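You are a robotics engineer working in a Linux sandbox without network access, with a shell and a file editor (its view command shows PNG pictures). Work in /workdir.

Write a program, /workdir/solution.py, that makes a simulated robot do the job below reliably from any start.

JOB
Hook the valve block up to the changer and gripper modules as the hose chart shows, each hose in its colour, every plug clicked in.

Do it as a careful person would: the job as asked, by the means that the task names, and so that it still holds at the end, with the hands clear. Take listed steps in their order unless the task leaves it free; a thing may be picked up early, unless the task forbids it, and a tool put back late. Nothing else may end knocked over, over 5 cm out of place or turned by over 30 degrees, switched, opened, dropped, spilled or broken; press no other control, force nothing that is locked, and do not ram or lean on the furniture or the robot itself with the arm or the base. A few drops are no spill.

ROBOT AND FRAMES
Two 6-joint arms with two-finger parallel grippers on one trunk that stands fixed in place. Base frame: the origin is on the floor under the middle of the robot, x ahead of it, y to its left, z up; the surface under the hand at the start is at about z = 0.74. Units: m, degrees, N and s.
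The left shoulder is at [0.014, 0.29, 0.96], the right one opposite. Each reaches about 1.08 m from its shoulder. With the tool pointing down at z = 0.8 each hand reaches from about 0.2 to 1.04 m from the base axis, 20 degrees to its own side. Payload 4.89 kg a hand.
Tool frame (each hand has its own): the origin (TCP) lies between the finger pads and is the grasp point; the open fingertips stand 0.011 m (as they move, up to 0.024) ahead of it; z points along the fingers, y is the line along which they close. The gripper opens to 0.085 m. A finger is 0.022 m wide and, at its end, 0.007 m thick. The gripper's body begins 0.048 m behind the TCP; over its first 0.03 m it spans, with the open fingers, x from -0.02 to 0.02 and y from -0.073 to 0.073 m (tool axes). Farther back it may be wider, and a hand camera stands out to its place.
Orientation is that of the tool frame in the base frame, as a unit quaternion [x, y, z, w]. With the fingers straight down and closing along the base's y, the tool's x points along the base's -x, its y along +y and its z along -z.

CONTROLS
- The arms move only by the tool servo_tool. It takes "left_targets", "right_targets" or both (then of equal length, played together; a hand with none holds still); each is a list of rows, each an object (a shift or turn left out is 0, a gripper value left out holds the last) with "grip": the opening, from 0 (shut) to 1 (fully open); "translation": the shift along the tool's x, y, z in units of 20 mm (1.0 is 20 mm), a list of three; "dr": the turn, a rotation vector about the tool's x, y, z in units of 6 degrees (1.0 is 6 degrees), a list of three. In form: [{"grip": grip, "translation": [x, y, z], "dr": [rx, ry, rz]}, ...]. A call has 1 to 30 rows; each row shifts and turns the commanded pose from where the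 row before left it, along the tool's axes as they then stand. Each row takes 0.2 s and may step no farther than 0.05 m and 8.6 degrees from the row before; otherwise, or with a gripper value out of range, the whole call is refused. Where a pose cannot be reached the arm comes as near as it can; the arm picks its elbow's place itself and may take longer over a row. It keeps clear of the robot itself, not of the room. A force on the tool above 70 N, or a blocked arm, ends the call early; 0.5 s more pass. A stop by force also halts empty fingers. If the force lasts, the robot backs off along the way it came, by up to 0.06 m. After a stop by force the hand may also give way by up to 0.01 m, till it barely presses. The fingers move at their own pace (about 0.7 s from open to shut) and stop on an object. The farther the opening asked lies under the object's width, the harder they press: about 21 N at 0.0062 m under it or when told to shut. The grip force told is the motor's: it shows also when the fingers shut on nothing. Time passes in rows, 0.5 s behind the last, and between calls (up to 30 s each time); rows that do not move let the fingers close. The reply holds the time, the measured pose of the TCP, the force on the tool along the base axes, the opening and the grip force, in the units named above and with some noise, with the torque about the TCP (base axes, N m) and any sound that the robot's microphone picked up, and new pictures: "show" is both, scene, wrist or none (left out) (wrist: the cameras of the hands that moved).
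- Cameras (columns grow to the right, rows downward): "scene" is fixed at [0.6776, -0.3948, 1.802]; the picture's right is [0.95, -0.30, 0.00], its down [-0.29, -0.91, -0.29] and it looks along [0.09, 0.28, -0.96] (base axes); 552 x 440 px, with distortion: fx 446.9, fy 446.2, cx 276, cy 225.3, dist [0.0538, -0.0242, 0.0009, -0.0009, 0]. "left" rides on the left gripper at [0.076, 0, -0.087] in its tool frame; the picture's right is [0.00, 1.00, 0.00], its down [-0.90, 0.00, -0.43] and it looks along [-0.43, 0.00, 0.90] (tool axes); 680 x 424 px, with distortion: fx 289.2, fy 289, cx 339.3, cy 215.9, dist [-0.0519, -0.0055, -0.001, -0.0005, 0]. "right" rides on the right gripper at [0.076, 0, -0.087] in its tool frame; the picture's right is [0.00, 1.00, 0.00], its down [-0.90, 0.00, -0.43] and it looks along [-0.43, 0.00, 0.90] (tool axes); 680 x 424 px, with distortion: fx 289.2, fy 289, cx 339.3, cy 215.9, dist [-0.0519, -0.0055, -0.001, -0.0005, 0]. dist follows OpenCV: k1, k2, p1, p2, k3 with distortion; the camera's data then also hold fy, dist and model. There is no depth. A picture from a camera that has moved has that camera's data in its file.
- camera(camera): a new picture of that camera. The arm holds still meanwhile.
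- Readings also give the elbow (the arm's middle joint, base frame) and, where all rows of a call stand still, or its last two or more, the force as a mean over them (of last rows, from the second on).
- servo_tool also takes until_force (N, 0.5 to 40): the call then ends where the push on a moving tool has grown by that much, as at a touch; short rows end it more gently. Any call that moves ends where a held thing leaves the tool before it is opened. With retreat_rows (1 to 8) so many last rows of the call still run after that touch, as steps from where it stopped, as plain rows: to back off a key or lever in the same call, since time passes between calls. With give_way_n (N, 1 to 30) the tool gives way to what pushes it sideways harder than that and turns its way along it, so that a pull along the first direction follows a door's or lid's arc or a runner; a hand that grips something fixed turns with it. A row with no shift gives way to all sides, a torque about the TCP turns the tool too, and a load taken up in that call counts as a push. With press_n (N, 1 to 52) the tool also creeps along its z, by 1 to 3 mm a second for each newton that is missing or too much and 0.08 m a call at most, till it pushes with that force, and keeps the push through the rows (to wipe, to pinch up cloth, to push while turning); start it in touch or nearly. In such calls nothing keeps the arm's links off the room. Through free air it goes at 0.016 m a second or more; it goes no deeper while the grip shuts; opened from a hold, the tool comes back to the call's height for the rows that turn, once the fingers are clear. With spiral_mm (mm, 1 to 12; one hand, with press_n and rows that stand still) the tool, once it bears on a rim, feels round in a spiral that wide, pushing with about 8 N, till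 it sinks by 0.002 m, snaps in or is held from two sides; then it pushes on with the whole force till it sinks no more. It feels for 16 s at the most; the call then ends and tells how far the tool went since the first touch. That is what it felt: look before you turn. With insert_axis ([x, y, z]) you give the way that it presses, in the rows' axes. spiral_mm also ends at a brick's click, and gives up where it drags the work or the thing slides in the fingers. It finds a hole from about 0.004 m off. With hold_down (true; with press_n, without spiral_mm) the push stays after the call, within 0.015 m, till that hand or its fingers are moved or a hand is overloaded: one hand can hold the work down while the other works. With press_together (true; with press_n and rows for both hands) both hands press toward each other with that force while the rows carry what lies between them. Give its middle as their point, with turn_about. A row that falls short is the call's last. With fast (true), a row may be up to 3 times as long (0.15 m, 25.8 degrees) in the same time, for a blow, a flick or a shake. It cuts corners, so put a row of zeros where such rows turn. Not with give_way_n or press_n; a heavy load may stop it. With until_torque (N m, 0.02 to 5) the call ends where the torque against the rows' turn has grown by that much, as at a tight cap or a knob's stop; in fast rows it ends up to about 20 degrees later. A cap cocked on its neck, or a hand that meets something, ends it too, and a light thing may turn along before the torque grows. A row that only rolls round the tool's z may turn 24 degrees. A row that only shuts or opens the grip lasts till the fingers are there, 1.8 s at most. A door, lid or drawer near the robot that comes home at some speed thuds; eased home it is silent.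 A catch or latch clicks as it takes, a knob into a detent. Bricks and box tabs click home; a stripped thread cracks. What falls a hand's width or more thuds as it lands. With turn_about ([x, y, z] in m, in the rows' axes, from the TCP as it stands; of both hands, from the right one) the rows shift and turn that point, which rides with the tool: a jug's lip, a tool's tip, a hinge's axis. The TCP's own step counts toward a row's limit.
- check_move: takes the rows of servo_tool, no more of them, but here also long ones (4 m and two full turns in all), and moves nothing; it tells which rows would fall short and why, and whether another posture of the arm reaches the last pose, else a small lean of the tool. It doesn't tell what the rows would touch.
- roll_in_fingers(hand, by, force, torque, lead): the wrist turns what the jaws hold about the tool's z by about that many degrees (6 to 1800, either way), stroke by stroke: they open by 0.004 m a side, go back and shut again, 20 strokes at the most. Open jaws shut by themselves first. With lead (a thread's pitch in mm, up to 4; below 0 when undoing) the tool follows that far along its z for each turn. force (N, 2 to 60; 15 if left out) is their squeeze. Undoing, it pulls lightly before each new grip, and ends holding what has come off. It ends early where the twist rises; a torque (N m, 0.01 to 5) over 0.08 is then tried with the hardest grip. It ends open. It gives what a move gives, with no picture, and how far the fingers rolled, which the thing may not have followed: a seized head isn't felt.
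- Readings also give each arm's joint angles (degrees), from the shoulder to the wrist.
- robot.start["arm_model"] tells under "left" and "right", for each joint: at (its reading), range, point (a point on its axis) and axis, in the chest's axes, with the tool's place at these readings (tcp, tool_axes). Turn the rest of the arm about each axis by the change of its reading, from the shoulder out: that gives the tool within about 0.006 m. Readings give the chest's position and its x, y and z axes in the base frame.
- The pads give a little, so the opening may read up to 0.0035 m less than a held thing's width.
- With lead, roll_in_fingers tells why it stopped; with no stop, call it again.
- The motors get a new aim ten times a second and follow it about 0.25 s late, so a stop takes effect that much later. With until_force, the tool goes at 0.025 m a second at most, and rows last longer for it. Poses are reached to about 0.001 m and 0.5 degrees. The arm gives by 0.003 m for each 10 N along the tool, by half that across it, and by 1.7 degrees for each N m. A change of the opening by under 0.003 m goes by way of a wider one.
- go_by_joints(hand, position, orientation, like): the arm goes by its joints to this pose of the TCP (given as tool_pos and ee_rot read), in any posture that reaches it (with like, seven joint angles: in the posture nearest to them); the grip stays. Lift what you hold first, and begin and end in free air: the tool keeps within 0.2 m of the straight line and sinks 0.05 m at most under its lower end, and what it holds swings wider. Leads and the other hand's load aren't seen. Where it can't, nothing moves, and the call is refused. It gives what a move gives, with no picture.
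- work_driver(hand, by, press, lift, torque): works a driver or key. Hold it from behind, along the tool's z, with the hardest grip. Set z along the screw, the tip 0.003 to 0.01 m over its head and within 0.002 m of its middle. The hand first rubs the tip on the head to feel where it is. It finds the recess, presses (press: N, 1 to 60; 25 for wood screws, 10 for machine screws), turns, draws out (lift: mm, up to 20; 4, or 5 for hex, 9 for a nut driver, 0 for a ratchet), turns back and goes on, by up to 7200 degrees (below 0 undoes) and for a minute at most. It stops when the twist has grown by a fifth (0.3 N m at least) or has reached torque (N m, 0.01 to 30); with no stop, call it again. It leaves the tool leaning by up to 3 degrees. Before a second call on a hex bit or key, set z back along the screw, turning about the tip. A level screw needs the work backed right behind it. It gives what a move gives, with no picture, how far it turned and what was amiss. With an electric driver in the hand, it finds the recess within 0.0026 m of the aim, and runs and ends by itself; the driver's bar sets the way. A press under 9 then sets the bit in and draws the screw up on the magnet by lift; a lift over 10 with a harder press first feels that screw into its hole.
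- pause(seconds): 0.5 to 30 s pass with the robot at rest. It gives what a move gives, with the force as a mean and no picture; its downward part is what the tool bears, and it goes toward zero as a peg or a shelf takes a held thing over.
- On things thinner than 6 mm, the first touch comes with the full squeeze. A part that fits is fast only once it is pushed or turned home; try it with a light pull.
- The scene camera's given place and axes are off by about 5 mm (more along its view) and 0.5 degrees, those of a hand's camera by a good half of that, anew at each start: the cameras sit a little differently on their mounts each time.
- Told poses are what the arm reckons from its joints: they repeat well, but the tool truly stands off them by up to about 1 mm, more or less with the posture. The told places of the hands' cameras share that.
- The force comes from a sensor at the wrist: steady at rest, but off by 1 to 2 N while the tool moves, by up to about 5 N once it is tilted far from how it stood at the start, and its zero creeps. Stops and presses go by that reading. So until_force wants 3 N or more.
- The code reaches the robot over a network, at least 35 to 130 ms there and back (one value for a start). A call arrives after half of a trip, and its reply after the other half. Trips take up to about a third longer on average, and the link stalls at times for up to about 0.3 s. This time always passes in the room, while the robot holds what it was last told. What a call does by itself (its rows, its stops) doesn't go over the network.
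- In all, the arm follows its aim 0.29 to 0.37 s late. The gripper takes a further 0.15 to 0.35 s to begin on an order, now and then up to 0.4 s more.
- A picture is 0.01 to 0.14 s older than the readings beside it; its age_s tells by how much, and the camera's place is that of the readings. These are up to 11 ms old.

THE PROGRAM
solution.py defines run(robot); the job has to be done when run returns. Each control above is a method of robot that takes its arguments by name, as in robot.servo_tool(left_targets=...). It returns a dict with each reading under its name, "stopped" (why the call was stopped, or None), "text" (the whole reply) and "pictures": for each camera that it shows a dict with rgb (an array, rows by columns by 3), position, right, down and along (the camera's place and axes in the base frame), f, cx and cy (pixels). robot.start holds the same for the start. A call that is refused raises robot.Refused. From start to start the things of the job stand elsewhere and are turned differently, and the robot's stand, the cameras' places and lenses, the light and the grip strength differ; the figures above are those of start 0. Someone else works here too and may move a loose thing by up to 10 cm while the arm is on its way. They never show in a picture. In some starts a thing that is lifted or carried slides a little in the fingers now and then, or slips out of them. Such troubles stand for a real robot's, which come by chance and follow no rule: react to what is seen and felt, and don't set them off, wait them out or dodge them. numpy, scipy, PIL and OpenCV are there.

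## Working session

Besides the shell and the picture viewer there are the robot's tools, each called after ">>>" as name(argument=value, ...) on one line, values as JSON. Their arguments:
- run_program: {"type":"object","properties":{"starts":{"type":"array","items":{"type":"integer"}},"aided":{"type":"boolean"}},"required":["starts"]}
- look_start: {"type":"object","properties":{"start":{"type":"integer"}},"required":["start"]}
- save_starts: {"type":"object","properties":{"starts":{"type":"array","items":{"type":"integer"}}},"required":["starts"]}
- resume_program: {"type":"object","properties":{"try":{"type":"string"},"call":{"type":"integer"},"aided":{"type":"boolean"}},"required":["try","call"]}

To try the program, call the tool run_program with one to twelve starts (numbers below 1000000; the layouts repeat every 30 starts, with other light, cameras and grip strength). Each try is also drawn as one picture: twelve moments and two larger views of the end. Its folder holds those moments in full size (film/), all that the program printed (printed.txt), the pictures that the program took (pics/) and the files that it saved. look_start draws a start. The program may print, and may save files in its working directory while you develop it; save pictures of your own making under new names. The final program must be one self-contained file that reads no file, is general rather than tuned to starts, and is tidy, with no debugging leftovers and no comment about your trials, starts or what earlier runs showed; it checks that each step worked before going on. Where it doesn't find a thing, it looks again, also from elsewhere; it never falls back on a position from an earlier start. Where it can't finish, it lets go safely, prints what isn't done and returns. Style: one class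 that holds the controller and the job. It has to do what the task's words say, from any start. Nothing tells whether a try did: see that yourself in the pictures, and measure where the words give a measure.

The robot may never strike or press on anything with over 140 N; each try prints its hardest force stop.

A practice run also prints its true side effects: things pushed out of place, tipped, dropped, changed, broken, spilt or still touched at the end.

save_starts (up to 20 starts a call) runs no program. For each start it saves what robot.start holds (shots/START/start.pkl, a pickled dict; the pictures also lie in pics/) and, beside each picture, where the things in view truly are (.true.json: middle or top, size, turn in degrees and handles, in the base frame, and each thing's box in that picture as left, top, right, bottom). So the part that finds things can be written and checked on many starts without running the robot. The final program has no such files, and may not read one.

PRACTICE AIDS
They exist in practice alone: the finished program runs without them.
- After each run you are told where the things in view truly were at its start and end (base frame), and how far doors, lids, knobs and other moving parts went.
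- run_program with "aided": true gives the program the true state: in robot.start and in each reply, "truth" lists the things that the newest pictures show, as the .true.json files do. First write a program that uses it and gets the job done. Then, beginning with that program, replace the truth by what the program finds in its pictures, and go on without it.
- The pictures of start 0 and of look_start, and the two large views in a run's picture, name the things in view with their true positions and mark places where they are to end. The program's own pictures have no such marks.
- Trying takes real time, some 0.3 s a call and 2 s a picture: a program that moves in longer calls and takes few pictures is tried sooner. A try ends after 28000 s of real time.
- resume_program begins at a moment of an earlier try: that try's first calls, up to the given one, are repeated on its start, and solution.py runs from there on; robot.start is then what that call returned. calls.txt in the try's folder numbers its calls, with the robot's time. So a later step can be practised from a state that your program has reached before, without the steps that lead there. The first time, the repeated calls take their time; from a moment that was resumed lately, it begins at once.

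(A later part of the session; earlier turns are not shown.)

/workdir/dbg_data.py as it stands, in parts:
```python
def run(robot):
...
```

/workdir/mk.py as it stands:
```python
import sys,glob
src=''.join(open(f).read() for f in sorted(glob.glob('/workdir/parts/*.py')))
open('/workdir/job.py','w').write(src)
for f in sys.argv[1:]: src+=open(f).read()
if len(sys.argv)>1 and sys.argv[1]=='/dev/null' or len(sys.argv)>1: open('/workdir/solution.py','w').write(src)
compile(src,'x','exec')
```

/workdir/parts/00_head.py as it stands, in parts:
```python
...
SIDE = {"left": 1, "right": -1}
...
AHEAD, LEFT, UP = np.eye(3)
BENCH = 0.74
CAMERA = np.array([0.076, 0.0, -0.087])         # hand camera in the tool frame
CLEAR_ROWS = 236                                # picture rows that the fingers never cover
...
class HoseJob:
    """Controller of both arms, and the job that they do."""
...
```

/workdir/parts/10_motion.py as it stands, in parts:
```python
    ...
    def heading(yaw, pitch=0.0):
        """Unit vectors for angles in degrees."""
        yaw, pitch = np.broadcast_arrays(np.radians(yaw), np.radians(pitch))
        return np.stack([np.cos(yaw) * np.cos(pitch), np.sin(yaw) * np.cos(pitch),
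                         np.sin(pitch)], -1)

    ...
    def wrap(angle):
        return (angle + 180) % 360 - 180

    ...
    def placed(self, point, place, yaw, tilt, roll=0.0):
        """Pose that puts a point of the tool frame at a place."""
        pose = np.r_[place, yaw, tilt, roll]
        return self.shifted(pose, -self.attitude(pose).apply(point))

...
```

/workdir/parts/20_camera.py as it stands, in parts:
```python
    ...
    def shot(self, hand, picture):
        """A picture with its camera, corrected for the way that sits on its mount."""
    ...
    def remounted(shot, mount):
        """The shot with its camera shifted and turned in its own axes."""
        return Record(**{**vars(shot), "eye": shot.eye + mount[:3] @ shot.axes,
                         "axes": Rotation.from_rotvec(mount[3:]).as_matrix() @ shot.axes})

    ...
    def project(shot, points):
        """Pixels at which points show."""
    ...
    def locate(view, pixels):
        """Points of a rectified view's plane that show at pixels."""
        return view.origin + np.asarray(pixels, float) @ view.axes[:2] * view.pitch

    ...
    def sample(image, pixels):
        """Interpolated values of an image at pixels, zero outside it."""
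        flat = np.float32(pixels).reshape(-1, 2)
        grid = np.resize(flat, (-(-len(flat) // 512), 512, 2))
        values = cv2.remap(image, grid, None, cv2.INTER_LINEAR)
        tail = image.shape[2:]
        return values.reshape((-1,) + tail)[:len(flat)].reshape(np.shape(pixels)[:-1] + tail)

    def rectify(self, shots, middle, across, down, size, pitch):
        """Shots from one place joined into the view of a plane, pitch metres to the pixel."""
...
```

View /workdir/tmp/a.png

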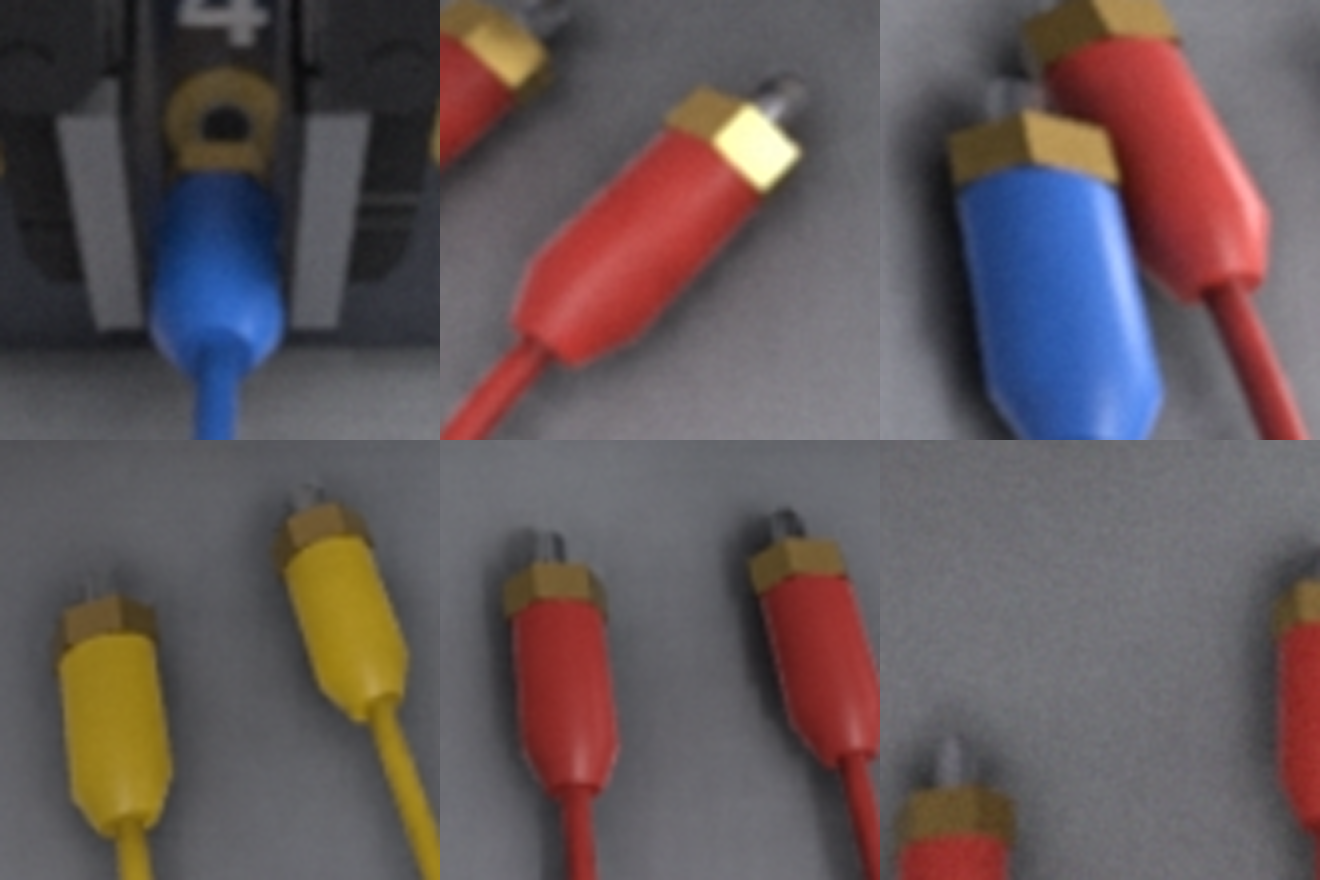

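```bash
cd /workdir && cat > dev.py <<'E'
import pickle,glob,json,cv2,numpy as np,importlib,os,sys,time
import job
from job import *
np.set_printoptions(suppress=True,precision=4,linewidth=170)
class Lazy(dict):
    def __missing__(s,k):
        if k=='rgb': return cv2.imread(s['file'])[:,:,::-1].copy()
        raise KeyError(k)
def load(run):
    d=run if run.startswith('runs') else 'runs/'+run
    log=pickle.load(open(d+'/log.pkl','rb'))
    files={c:sorted(glob.glob(f'{d}/pics/*_{c}.png'),key=lambda f:int(os.path.basename(f).split('_')[0])) for c in('left','right','scene')}
    for name,kw,out in log:
        for c in list(out.get('pictures') or {}):
            p=out['pictures'][c]=Lazy(out['pictures'][c]); p['file']=files[c].pop(0) if files[c] else None
    return log
class Done(BaseException): pass
class Replay:
    class Refused(Exception): pass
    def __init__(s,run,stop=None,strict=True):
        s.log=load(run); s.start=s.log[0][2]; s.i=0; s.stop=stop or len(s.log); s.strict=strict
    def __getattr__(s,name):
        def call(**kw):
            s.i+=1
            if s.i>=min(s.stop,len(s.log)): raise Done()
            n,k,out=s.log[s.i]
            if n!=name or set(k)!=set(kw):
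                print('DIVERGED at',s.i,n,list(k),name,list(kw)); raise Done()
            return out
        return call
def pics(log,hand=None):
    return [(c,p) for n,k,o in log[1:] for c,p in (o.get('pictures') or {}).items() if hand in(None,c)]
def u8(a): return np.clip(a,0,255).astype(np.uint8)
def save(name,rgb): cv2.imwrite(name,np.ascontiguousarray(u8(rgb)[:,:,::-1]))
def tile(ims,cols):
    h=max(i.shape[0] for i in ims); w=max(i.shape[1] for i in ims); out=[]
    for i in ims:
        c=np.zeros((h,w,3),np.uint8); c[:i.shape[0],:i.shape[1]]=u8(i if i.ndim==3 else np.dstack([i]*3)); out.append(c)
    while len(out)%cols: out.append(np.zeros((h,w,3),np.uint8))
    return np.vstack([np.hstack(out[i:i+cols]) for i in range(0,len(out),cols)])
def big(a,s): return cv2.resize(np.ascontiguousarray(a),None,fx=s,fy=s,interpolation=cv2.INTER_CUBIC if s>1 else cv2.INTER_AREA)
E
python - <<'E'
from dev import *
ims=[]
for r,idx in(('008_start5',(0,1,2,4,5,6,7,8,9)),('008_start11',(0,1,3))):
    P=pics(load(r))
    for i in idx: ims.append(big(P[i][1]['rgb'][::-1,::-1],0.75))
save('tmp/a.png',tile(ims,3))
E
```

```text
(no output)
```

View /workdir/tmp/a.png

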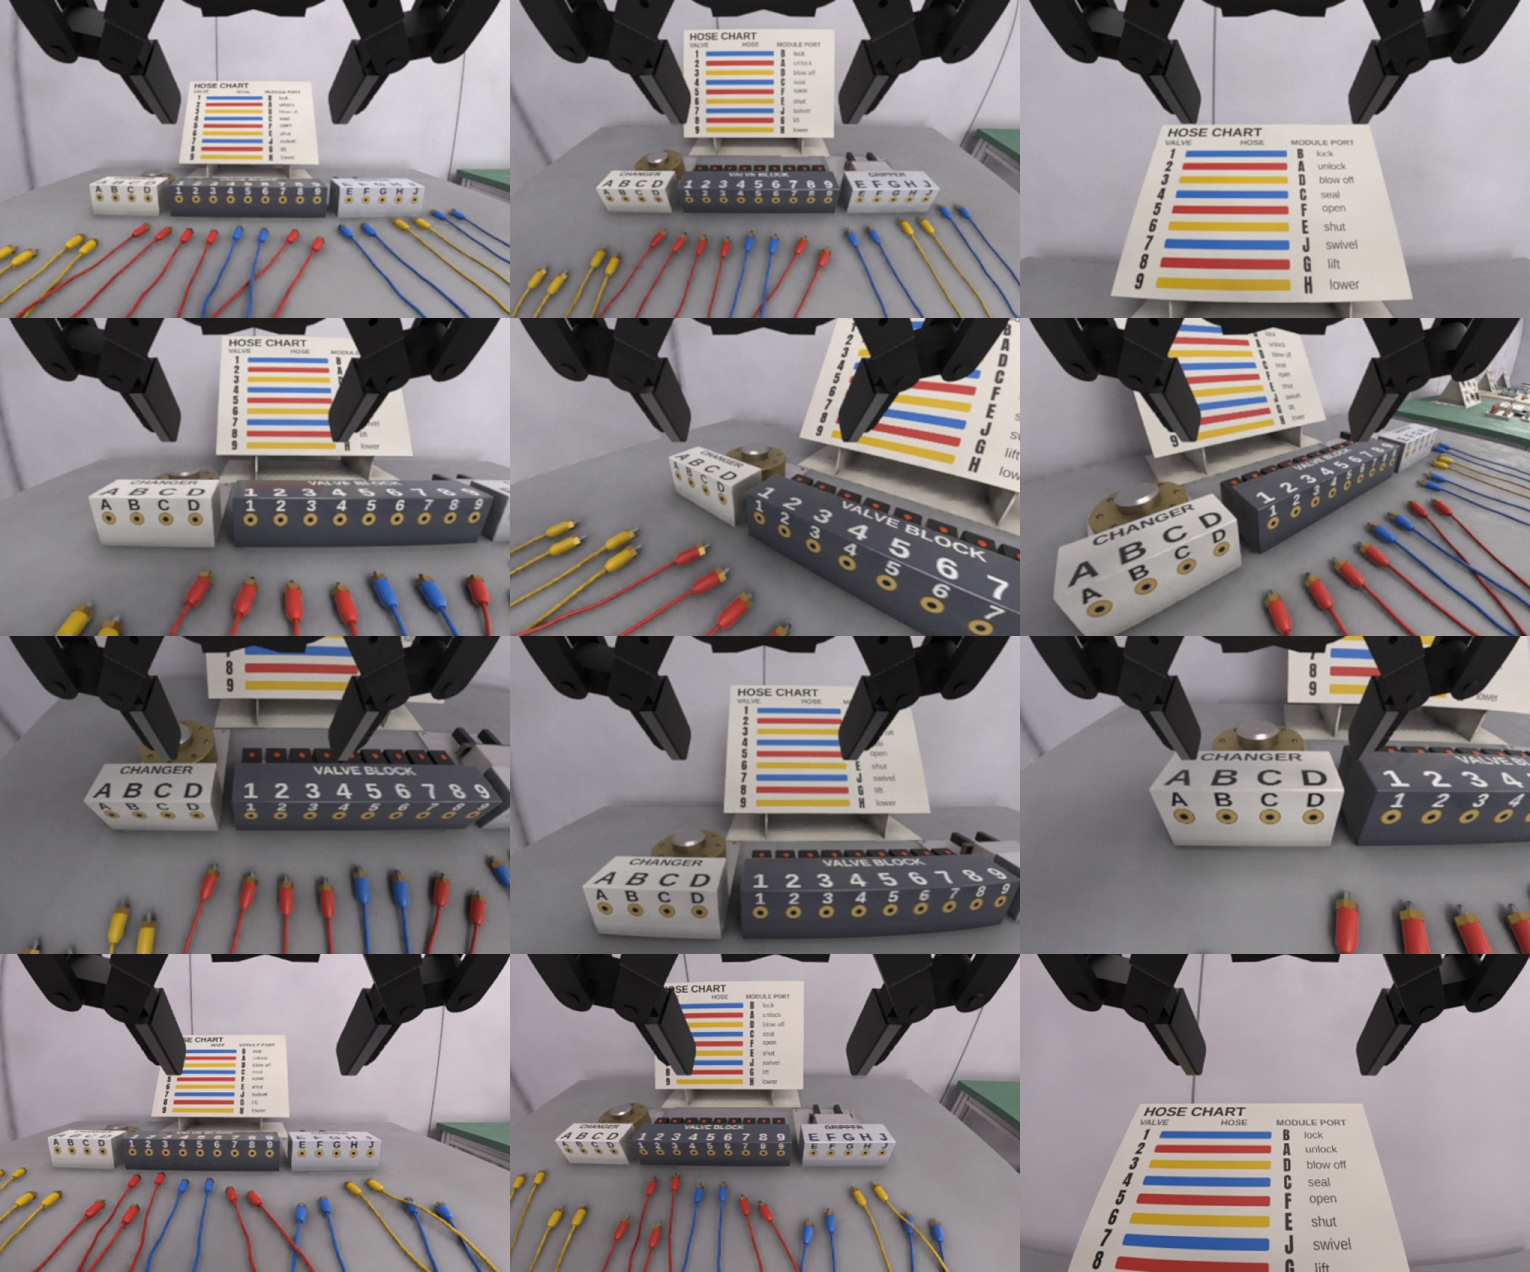

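```bash
cd /workdir && cat >> parts/20_camera.py <<'E'

    def balanced(self, shot):
        """The shot's colours without its camera's cast; the bench serves as grey."""
        if shot.hand not in self.white:
            grey = np.median(shot.rgb[:CLEAR_ROWS // 2].reshape(-1, 3), axis=0)
            self.white[shot.hand] = grey / grey.mean()
        return shot.rgb / self.white[shot.hand]

    def colour_maps(self, shot):
        """How far each pixel is red, yellow, blue and brass, from 0 to 1."""
        if shot.maps is None:
            rgb = cv2.GaussianBlur(self.balanced(shot), (0, 0), 0.5)
            hue, _, value = cv2.split(cv2.cvtColor(rgb, cv2.COLOR_RGB2HSV))
            vivid = (value - rgb.min(axis=2)) / (value + 15)

            def within(middle, half, soft):
                return np.clip((half - np.abs(self.wrap(hue - middle))) / soft + 0.5, 0, 1)

            strong = np.clip((vivid - 0.2) / 0.35, 0, 1)
            shot.maps = np.float32(np.dstack([
                strong * within(0, 20, 10), strong * within(50, 20, 10), strong * within(220, 30, 10),
                np.clip((vivid - 0.12) / 0.25, 0, 1) * within(42, 20, 10)]))
        return shot.maps
E
cat > parts/30_ports.py <<'E'

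    # ------------------------------------------------------------------- ports

    def viewpoint(self, target, distance, yaw, elevation, side=0.0):
        """Pose from which the hand's camera sees a target just short of the fingertips."""
        eye = target - distance * self.heading(yaw, -elevation) + side * self.heading(yaw + 90)
        return self.placed(CAMERA, eye, yaw, 78 - elevation)

    def ring_response(self, view):
        """How much each pixel of an upright view looks like the middle of a brass ring."""
        half = int(0.013 / view.pitch)
        radius = np.hypot(*np.mgrid[-half:half + 1, -half:half + 1]) * view.pitch

        def mean(image, inner, outer):
            kernel = np.clip(np.minimum(radius - inner, outer - radius) / view.pitch + 0.5, 0, 1)
            return cv2.filter2D(image, -1, np.float32(kernel / kernel.sum()))

        rgb = self.balanced(view)
        warm = np.clip(rgb[..., :2].min(axis=2) - rgb[..., 2], 0, None)
        ring = mean(warm, 0.0035, 0.008)
        contrast = ring - 0.5 * mean(warm, -1, 0.003) - mean(warm, 0.0085, 0.012)
        return contrast / (mean(rgb.max(axis=2), 0.0035, 0.008) + 20)

    @staticmethod
    def peaks(response, least, apart):
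        """Local maxima as (column, row), to a fraction of a pixel, the strongest first."""
        top = (response >= cv2.dilate(response, np.ones((apart, apart)))) & (response > least)
        row, column = np.add(np.nonzero(top[1:-1, 1:-1]), 1)
        found = []
        for down, across in ((0, 1), (1, 0)):
            before, after = (response[row + k * down, column + k * across] for k in (-1, 1))
            bend = np.maximum(2 * response[row, column] - before - after, 1e-9)
            found.append((row if down else column) + (after - before) / bend / 2)
        return np.transpose(found)[np.argsort(-response[row, column])]

    def ring_row(self, shot, depth):
        """Points on the lines of sight to the longest row of rings, from left to right."""
        view = self.rectify([shot], np.array([depth, shot.eye[1], BENCH + 0.04]),
                            -LEFT, -UP, (1.1, 0.16), 0.001)
        found = self.peaks(self.ring_response(view), 0.1, 15)[:60]
        best = found[:0]
        for one, other in combinations(found, 2):
            run, rise = other - one
            if abs(run) > 100 and abs(rise / run) < 0.08:
                off = found[:, 1] - one[1] - (found[:, 0] - one[0]) * rise / run
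                best = max(best, found[np.abs(off) < 2.5], key=len)
        return self.locate(view, best[np.argsort(best[:, 0])])

    @staticmethod
    def meeting_point(eyes, points):
        """Point nearest to the lines of sight from eyes through points."""
        rays = np.subtract(points, eyes)
        rays /= np.linalg.norm(rays, axis=1, keepdims=True)
        across = np.eye(3) - rays[:, :, None] * rays[:, None]
        return np.linalg.solve(across.sum(axis=0), np.einsum("kij,kj->i", across, eyes))
E
python mk.py && python - <<'E'
from dev import *
ims=[]
for s in (0,2,5,8,11,14):
    r=Replay(f'008_start{s}'); j=HoseJob(r); P=pics(r.log)
    rows=[];eyes=[]
    for c,p in P[:2]:
        sh=j.shot(c,p); j.balanced(sh)
        v=j.rectify([sh],np.array([0.9,0,0.78]),-LEFT,-UP,(1.1,0.16),0.001)
        R=j.ring_response(v); row=j.ring_row(sh,0.9)
        pk=j.peaks(R,0.05,15); val=j.sample(R,pk)
        print(s,len(row),np.round(val[[0,16,17]],2),np.round(val[18:22],2),j.white)
        rows.append(row); eyes.append(sh.eye)
        if s in(0,11): ims+= [v.rgb[30:130],R[30:130]*700]
    if len(rows[0])==len(rows[1]):
        X=np.array([j.meeting_point(eyes,[a,b]) for a,b in zip(*rows)]); print(X[[0,3,4,8,12,13,17]].round(4).tolist())
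save('tmp/a.png',tile(ims,1))
E
```

```text
Traceback (most recent call last):
  File "<stdin>", line 11, in <module>
IndexError: index 16 is out of bounds for axis 0 with size 14
```

View /workdir/tmp/a.png

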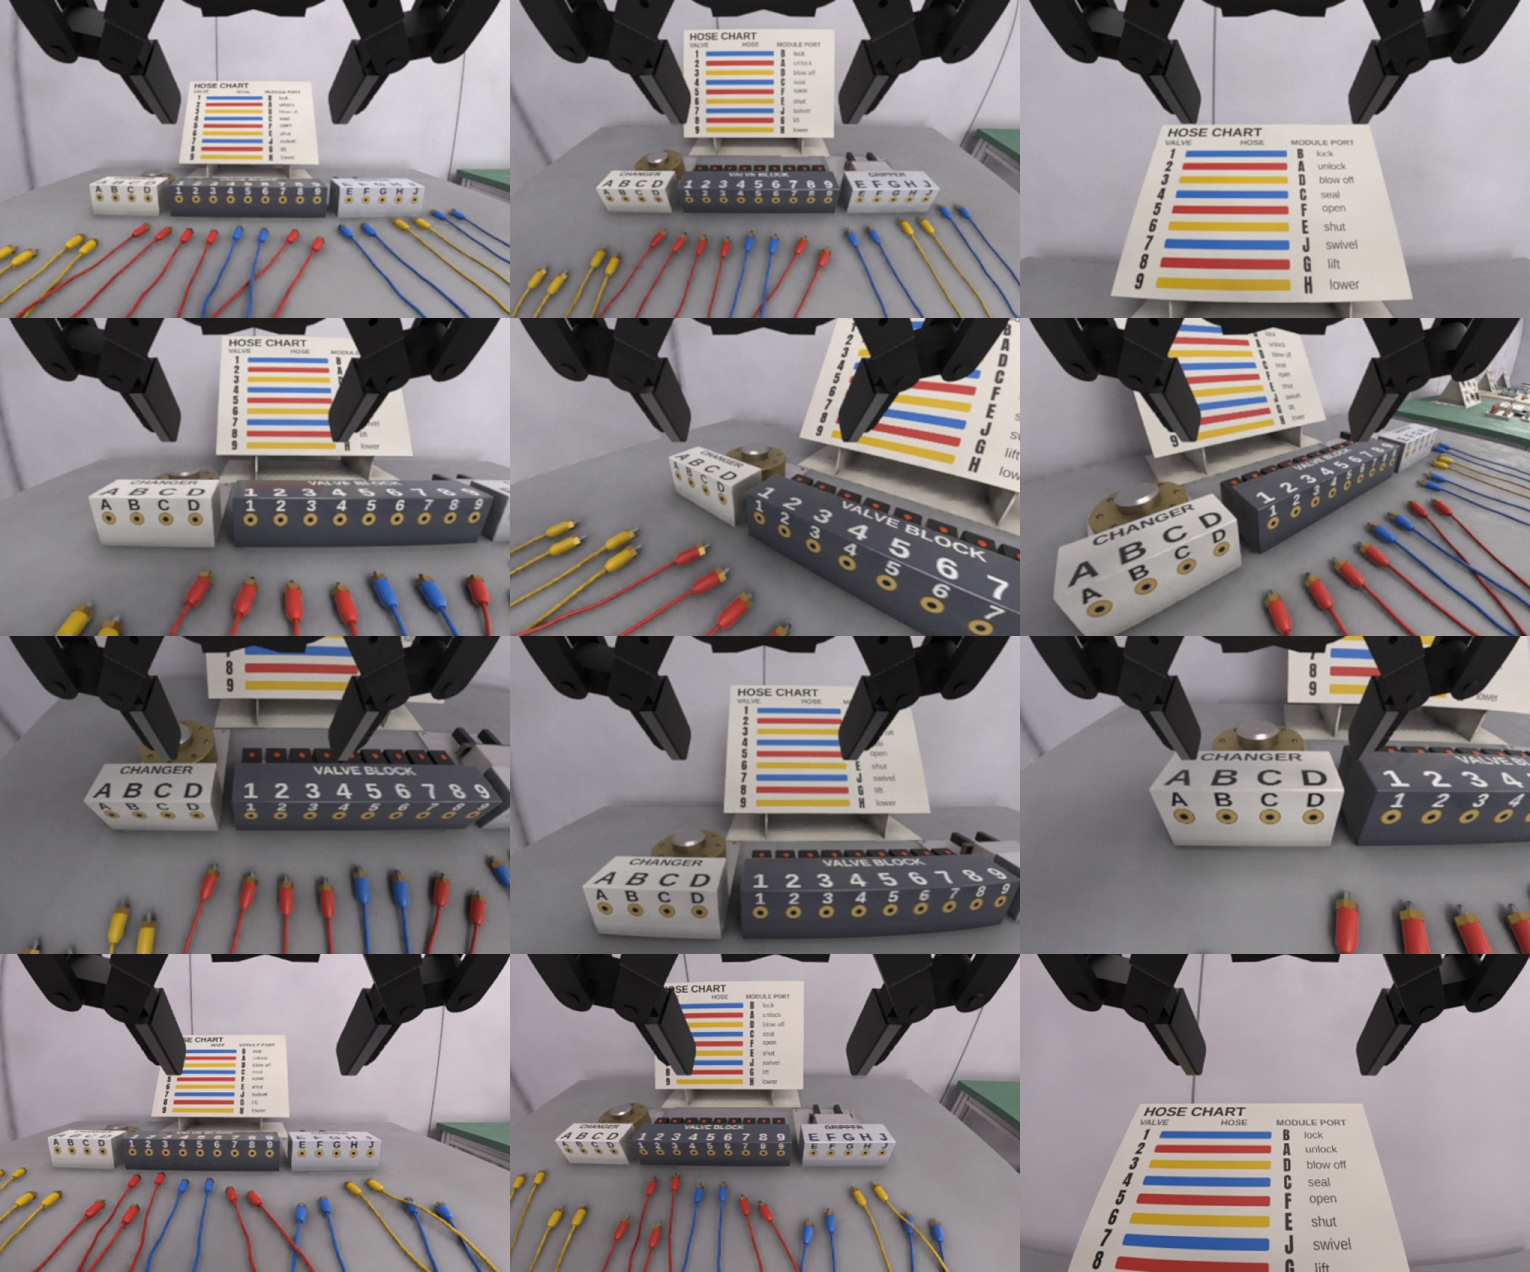

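```bash
cd /workdir && echo "if os.path.exists('/workdir/tmp/a.png'): os.remove('/workdir/tmp/a.png')" >> dev.py && cat > t_ring.py <<'E'
from dev import *
ims=[]
for s in (0,2,5,8,11,14):
    r=Replay(f'008_start{s}'); j=HoseJob(r); P=pics(r.log)
    rows=[];eyes=[]
    for c,p in P[:2]:
        sh=j.shot(c,p); j.balanced(sh)
        v=j.rectify([sh],np.array([0.9,0,0.78]),-LEFT,-UP,(1.1,0.16),0.001)
        R=j.ring_response(v); row=j.ring_row(sh,0.9)
        pk=j.peaks(R,0.0,15); val=j.sample(R,pk)
        print(s,len(row),np.round(val[[0,8,16,17]],2),np.round(val[18:22],2),j.white)
        rows.append(row); eyes.append(sh.eye)
        if s in(0,11): ims+= [v.rgb[40:120],R[40:120]*700]
    if len(rows[0])==len(rows[1])==18:
        X=np.array([j.meeting_point(eyes,[a,b]) for a,b in zip(*rows)]); print(X[[0,3,4,8,12,13,17]].round(4).tolist())
save('tmp/a.png',tile(ims,1))
E
python t_ring.py
```

```text
0 5 [0.1  0.1  0.03 0.03] [0.03 0.02 0.02 0.02] {'left': array([0.9971, 0.9794, 1.0235], dtype=float32)}
0 0 [0.07 0.06 0.02 0.02] [0.02 0.02 0.01 0.01] {'left': array([0.9971, 0.9794, 1.0235], dtype=float32)}
2 16 [0.16 0.15 0.1  0.09] [0.03 0.03 0.03 0.03] {'left': array([1.0593, 0.9746, 0.9661], dtype=float32)}
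2 13 [0.13 0.11 0.06 0.06] [0.03 0.03 0.03 0.03] {'left': array([1.0593, 0.9746, 0.9661], dtype=float32)}
5 11 [0.12 0.11 0.05 0.05] [0.03 0.03 0.03 0.02] {'left': array([1.0211, 0.9789, 1.    ], dtype=float32)}
5 0 [0.08 0.08 0.03 0.02] [0.02 0.02 0.01 0.01] {'left': array([1.0211, 0.9789, 1.    ], dtype=float32)}
8 14 [0.14 0.14 0.08 0.08] [0.05 0.05 0.03 0.02] {'left': array([1.093, 0.969, 0.938], dtype=float32)}
8 10 [0.11 0.1  0.05 0.05] [0.04 0.04 0.02 0.02] {'left': array([1.093, 0.969, 0.938], dtype=float32)}
11 14 [0.15 0.13 0.07 0.06] [0.01 0.01 0.01 0.01] {'left': array([1.0355, 0.967 , 0.9975], dtype=float32)}
11 10 [0.11 0.1  0.04 0.04] [0.02 0.02 0.02 0.02] {'left': array([1.0355, 0.967 , 0.9975], dtype=float32)}
14 11 [0.13 0.12 0.07 0.07] [0.04 0.03 0.02 0.02] {'left': array([1.0155, 0.9767, 1.0078], dtype=float32)}
14 0 [0.09 0.08 0.04 0.03] [0.02 0.02 0.02 0.02] {'left': array([1.0155, 0.9767, 1.0078], dtype=float32)}
```

View /workdir/tmp/a.png

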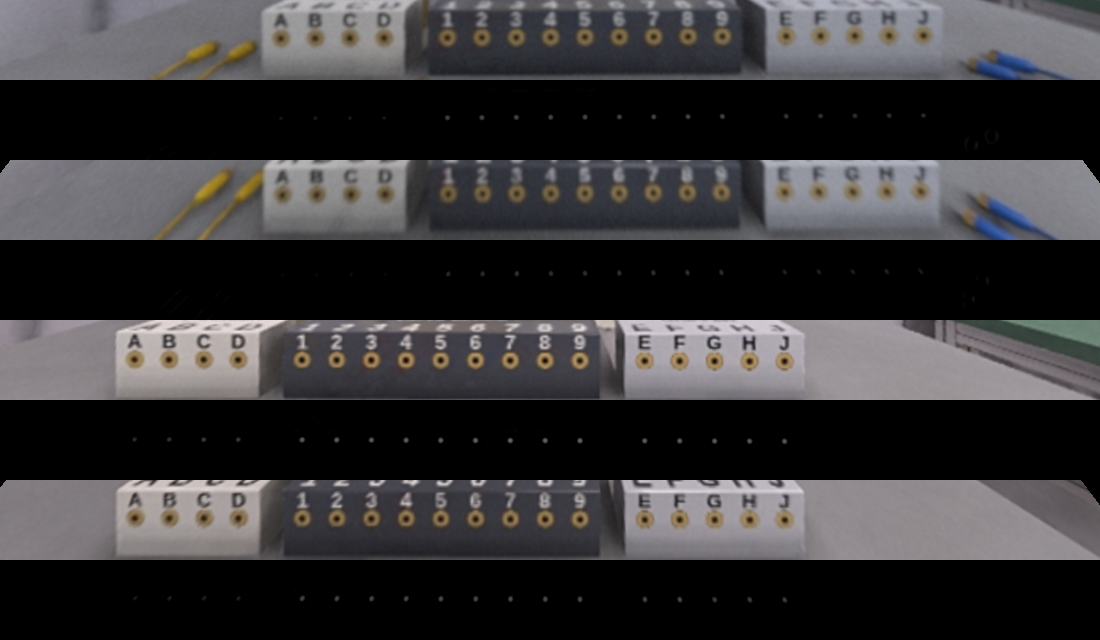

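```bash
cd /workdir && python - <<'E'
s=open('parts/30_ports.py').read()
a=s.index("        rgb = self.balanced(view)\n"); b=s.index("    @staticmethod\n    def peaks")
s=s[:a]+'''        red, green, blue = cv2.split(self.balanced(view))
        warmth = (red + green) / 2 - blue
        ring = mean(red, 0.0035, 0.0075)
        warmer = mean(warmth, 0.0035, 0.008) - mean(warmth, 0.0085, 0.012)
        darker = ring - mean(red, -1, 0.0025)
        return np.sqrt(np.maximum(warmer, 0) * np.maximum(darker, 0)) / (ring + 20)

'''+s[b:]
open('parts/30_ports.py','w').write(s)
E
python mk.py && python t_ring.py
```

```text
0 18 [0.29 0.27 0.24 0.23] [0.13 0.12 0.12 0.1 ] {'left': array([0.9971, 0.9794, 1.0235], dtype=float32)}
0 18 [0.23 0.22 0.2  0.2 ] [0.15 0.12 0.11 0.11] {'left': array([0.9971, 0.9794, 1.0235], dtype=float32)}
[[0.9059, 0.2733, 0.7797], [0.9063, 0.1688, 0.78], [0.9065, 0.1045, 0.7801], [0.9064, -0.0352, 0.7809], [0.9065, -0.1746, 0.7815], [0.9069, -0.2396, 0.7816], [0.9069, -0.3791, 0.7822]]
2 18 [0.42 0.39 0.34 0.34] [0.16 0.16 0.14 0.13] {'left': array([1.0593, 0.9746, 0.9661], dtype=float32)}
2 18 [0.37 0.35 0.3  0.3 ] [0.19 0.15 0.14 0.14] {'left': array([1.0593, 0.9746, 0.9661], dtype=float32)}
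[[0.9037, 0.3216, 0.7809], [0.9037, 0.2173, 0.7805], [0.9037, 0.1531, 0.7802], [0.9039, 0.0133, 0.7796], [0.9037, -0.1272, 0.779], [0.9033, -0.1924, 0.7789], [0.9028, -0.3333, 0.7786]]
5 18 [0.33 0.31 0.27 0.26] [0.14 0.12 0.12 0.12] {'left': array([1.0211, 0.9789, 1.    ], dtype=float32)}
5 18 [0.28 0.27 0.22 0.22] [0.14 0.14 0.13 0.13] {'left': array([1.0211, 0.9789, 1.    ], dtype=float32)}
[[0.901, 0.3219, 0.7785], [0.9009, 0.2175, 0.7785], [0.901, 0.1534, 0.7784], [0.9012, 0.0142, 0.7783], [0.9015, -0.1252, 0.7779], [0.9017, -0.19, 0.7779], [0.9017, -0.3295, 0.7778]]
8 18 [0.38 0.37 0.34 0.33] [0.17 0.15 0.14 0.13] {'left': array([1.093, 0.969, 0.938], dtype=float32)}
8 18 [0.35 0.34 0.29 0.28] [0.13 0.13 0.13 0.13] {'left': array([1.093, 0.969, 0.938], dtype=float32)}
[[0.904, 0.3734, 0.7795], [0.9038, 0.2677, 0.7796], [0.9039, 0.203, 0.7796], [0.9037, 0.0619, 0.7797], [0.9035, -0.0792, 0.7799], [0.9034, -0.1448, 0.78], [0.9032, -0.2862, 0.7802]]
11 18 [0.38 0.37 0.31 0.3 ] [0.14 0.12 0.12 0.12] {'left': array([1.0355, 0.967 , 0.9975], dtype=float32)}
11 18 [0.33 0.31 0.26 0.26] [0.16 0.15 0.15 0.15] {'left': array([1.0355, 0.967 , 0.9975], dtype=float32)}
[[0.9023, 0.4185, 0.78], [0.9025, 0.3143, 0.7798], [0.9024, 0.25, 0.7796], [0.9024, 0.1104, 0.7792], [0.9022, -0.0297, 0.7789], [0.9021, -0.0949, 0.7787], [0.9023, -0.2357, 0.7783]]
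14 18 [0.35 0.34 0.3  0.3 ] [0.19 0.12 0.12 0.11] {'left': array([1.0155, 0.9767, 1.0078], dtype=float32)}
14 18 [0.3  0.28 0.25 0.24] [0.17 0.16 0.16 0.15] {'left': array([1.0155, 0.9767, 1.0078], dtype=float32)}
[[0.8994, 0.2172, 0.7724], [0.8994, 0.1119, 0.7729], [0.8993, 0.0471, 0.7732], [0.8996, -0.0937, 0.7738], [0.8996, -0.2347, 0.7746], [0.8998, -0.3002, 0.7749], [0.9001, -0.4419, 0.7754]]
```

```bash
cd /workdir && python - <<'E'
s=open('parts/30_ports.py').read()
s=s.replace('''        found = self.peaks(self.ring_response(view), 0.1, 15)[:60]
''','''        response = self.ring_response(view)
        found = self.peaks(response, 0.5 * response.max(), 15)[:40]
''')
s+='''
    def sightings(self, shot, ports):
        """Which of the ports show in a shot, and at what pixels."""
        across = (ports[-1] - ports[0]) * [1, 1, 0]
        width = np.linalg.norm(across)
        view = self.rectify([shot], (ports[0] + ports[-1]) / 2, across / width, -UP,
                            (width + 0.06, 0.06), 0.0005)
        whole = cv2.erode(np.uint8(view.seen), np.ones((45, 45)))
        found = self.locate(view, self.peaks(self.ring_response(view) * whole, 0.2, 41))
        gap, nearest = cKDTree(found).query(ports)
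        seen = np.nonzero((gap < 0.014) & (np.linalg.norm(ports - shot.eye, axis=1) < 0.36))[0]
        return seen, self.project(shot, found[nearest[seen]])
'''
open('parts/30_ports.py','w').write(s)
E
python mk.py && cat > t_bundle.py <<'E'
from dev import *
def fit(j,shots,obs,ports,pitchw=0,sig=(0.004,0.006)):
    def res(x):
        pts=ports+x[6:].reshape(-1,3)
        r=[((j.project(j.remounted(s,x[:6]),pts[i])-uv)/0.5).ravel() for s,(i,uv) in zip(shots,obs)]
        d=np.linalg.norm(np.diff(pts,axis=0),axis=1); d=d[d<0.05]
        return np.concatenate(r+[x[:3]/sig[0],x[3:6]/sig[1],x[6:]/0.02,pitchw*(d-0.035)/0.0002])
    o=least_squares(res,np.zeros(6+ports.size),x_scale=0.001,loss='soft_l1')
    pts=ports+o.x[6:].reshape(-1,3)
    per=[(j.project(j.remounted(s,o.x[:6]),pts[i])-uv) for s,(i,uv) in zip(shots,obs)]
    return o.x[:6],pts,per
for s in (0,2,5,8,11,14):
    r=Replay(f'008_start{s}'); j=HoseJob(r); P=pics(r.log)
    sh=[j.shot(c,p) for c,p in P[:2]]
    rows=[j.ring_row(x,0.9) for x in sh]
    ports=np.array([j.meeting_point([x.eye for x in sh],ab) for ab in zip(*rows)])
    for h in SIDE:
        P=pics(r.log,h); j.balanced(j.shot(h,P[-1][1]))
        shots=[j.shot(h,p) for c,p in P[-9:-2]]
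        t=time.time(); obs=[j.sightings(x,ports) for x in shots]
        for pw in(0,1):
            m,pts,per=fit(j,shots,obs,ports,pw)
            k=[0,4,8] if h=='left' else [8,12,17]
            tool=m[:3]@np.array([[0,1,0],[-0.9025,0,-0.4307],[-0.4307,0,0.9025]])
            print(s,h[0],(tool*1000).round(1),np.degrees(m[3:]).round(2),(pts[k]*1000).round(1).tolist(),'rms',np.round([p.std() for p in per],1) if pw==0 else '')
E
python t_bundle.py
```

```text
0 l [ 1.5 -0.9 -1.7] [ 0.04  0.01 -0.16] [[905.5, 274.2, 780.0], [905.3, 104.7, 780.3], [905.2, -35.0, 780.5]] rms [0.  0.1 0.1 0.1 0.1 0.1 0.1]
0 l [ 1.5 -0.9 -1.7] [ 0.04  0.01 -0.16] [[905.4, 274.2, 780.0], [905.3, 104.7, 780.2], [905.3, -35.2, 780.4]] rms 
0 r [1.9 2.  2.5] [ 0.08 -0.05  0.16] [[905.2, -34.1, 779.6], [905.3, -174.1, 779.7], [905.1, -378.4, 780.0]] rms [0.1 0.1 0.2 0.2 0.2 0.1 0.1]
0 r [1.9 2.  2.5] [ 0.08 -0.05  0.16] [[905.2, -34.1, 779.6], [905.2, -174.1, 779.7], [905.4, -378.8, 779.7]] rms 
2 l [-0.8  0.2  0.6] [ 0.02 -0.35  0.08] [[904.1, 325.8, 780.8], [904.3, 156.3, 780.2], [904.4, 16.2, 779.9]] rms [0.1 0.  0.1 0.1 0.1 0.1 0. ]
2 l [-0.8  0.2  0.6] [ 0.02 -0.35  0.08] [[904.2, 325.8, 780.7], [904.3, 156.3, 780.2], [904.4, 16.2, 779.9]] rms 
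2 r [ 0.6 -1.4 -4.1] [-0.04  0.12  0.07] [[903.8, 16.2, 780.8], [903.8, -123.7, 780.8], [903.9, -328.4, 780.8]] rms [0.1 0.1 0.4 0.1 0.1 0.1 0.1]
2 r [ 0.6 -1.4 -4.2] [-0.04  0.12  0.07] [[903.6, 16.1, 780.9], [903.8, -123.7, 780.8], [904.1, -328.5, 780.6]] rms 
5 l [-1.2 -0.7 -0.8] [ 0.32 -0.14  0.04] [[904.3, 323.6, 781.1], [904.7, 154.7, 780.9], [905.0, 15.0, 780.8]] rms [0.1 0.1 0.1 0.2 0.1 0.1 0.1]
5 l [-1.1 -0.7 -0.9] [ 0.32 -0.14  0.04] [[904.4, 323.8, 780.9], [904.7, 154.7, 780.9], [905.1, 15.0, 780.7]] rms 
5 r [  3.5  -0.9 -10.5] [ 0.07 -0.22 -0.22] [[905.5, 14.6, 780.1], [905.3, -125.4, 780.6], [905.5, -329.8, 780.7]] rms [0.1 0.1 0.  0.1 0.1 0.1 0.1]
5 r [  3.6  -0.8 -10.6] [ 0.07 -0.22 -0.22] [[905.4, 14.6, 780.2], [905.3, -125.4, 780.6], [905.8, -330.0, 780.4]] rms 
8 l [-1.4  1.6  4.1] [ 0.1  -0.22 -0.01] [[904.3, 374.8, 779.8], [904.3, 205.0, 780.0], [904.1, 65.2, 780.3]] rms [0.1 0.1 0.2 0.1 0.2 0.1 0.1]
8 l [-1.3  1.6  4.1] [ 0.1  -0.23 -0.01] [[904.1, 374.6, 779.9], [904.2, 205.1, 780.0], [904.1, 65.2, 780.3]] rms 
8 r [-4.1 -1.3  6.1] [ 0.18 -0.02  0.03] [[902.4, 64.7, 779.6], [902.9, -74.6, 779.3], [902.9, -279.0, 780.1]] rms [0.2 0.1 0.2 0.1 0.2 0.1 0.1]
8 r [-4.  -1.3  6.1] [ 0.18 -0.02  0.03] [[902.9, 65.3, 779.1], [902.9, -74.6, 779.3], [903.0, -279.2, 779.9]] rms 
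11 l [-0.9  3.4  1.9] [ 0.23 -0.23  0.13] [[901.2, 421.2, 782.8], [904.4, 255.8, 779.7], [904.3, 115.8, 779.9]] rms [0.3 0.1 0.2 0.1 0.1 0.5 0.1]
11 l [-0.9  3.4  1.9] [ 0.22 -0.23  0.13] [[904.3, 425.5, 779.6], [904.3, 255.8, 779.6], [904.3, 115.8, 779.8]] rms 
11 r [-1.4  0.   3.6] [ 0.02 -0.08 -0.15] [[902.3, 113.5, 783.2], [904.1, -24.5, 781.2], [904.6, -229.4, 781.1]] rms [0.2 0.1 0.6 0.1 0.2 0.1 0.1]
11 r [-1.4  0.   3.6] [ 0.02 -0.08 -0.15] [[903.6, 115.3, 781.9], [904.1, -24.5, 781.3], [904.6, -229.5, 781.1]] rms 
14 l [-6.   4.9  1.5] [ 0.25 -0.26 -0.26] [[904.0, 223.9, 779.6], [904.0, 54.4, 779.7], [904.0, -85.3, 779.9]] rms [0.1 0.1 0.1 0.  0.2 0.1 0.1]Traceback (most recent call last):
  File "/workdir/t_bundle.py", line 22, in <module>
    m,pts,per=fit(j,shots,obs,ports,pw)
              ~~~^^^^^^^^^^^^^^^^^^^^^^
  File "/workdir/t_bundle.py", line 8, in fit
    o=least_squares(res,np.zeros(6+ports.size),x_scale=0.001,loss='soft_l1')
    return func(*args, **kwargs)
    result = trf(vector_fun.fun, vector_fun.jac, x0, f0, J0, lb, ub, ftol, xtol,
                 gtol, max_nfev, x_scale, loss_function, tr_solver,
                 tr_options.copy(), verbose, callback=callback_wrapped)
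    return trf_no_bounds(
        fun, jac, x0, f0, J0, ftol, xtol, gtol, max_nfev, x_scale,
        loss_function, tr_solver, tr_options, verbose, callback=callback)
    cost_new = loss_function(f_new, cost_only=True)
    loss(z, rho, cost_only=cost_only)
    ~~~~^^^^^^^^^^^^^^^^^^^^^^^^^^^^^
    rho[0] = 2 * (t**0.5 - 1)
    ~~~^^^
ValueError: could not broadcast input array from shape (184,) into shape (185,)
```

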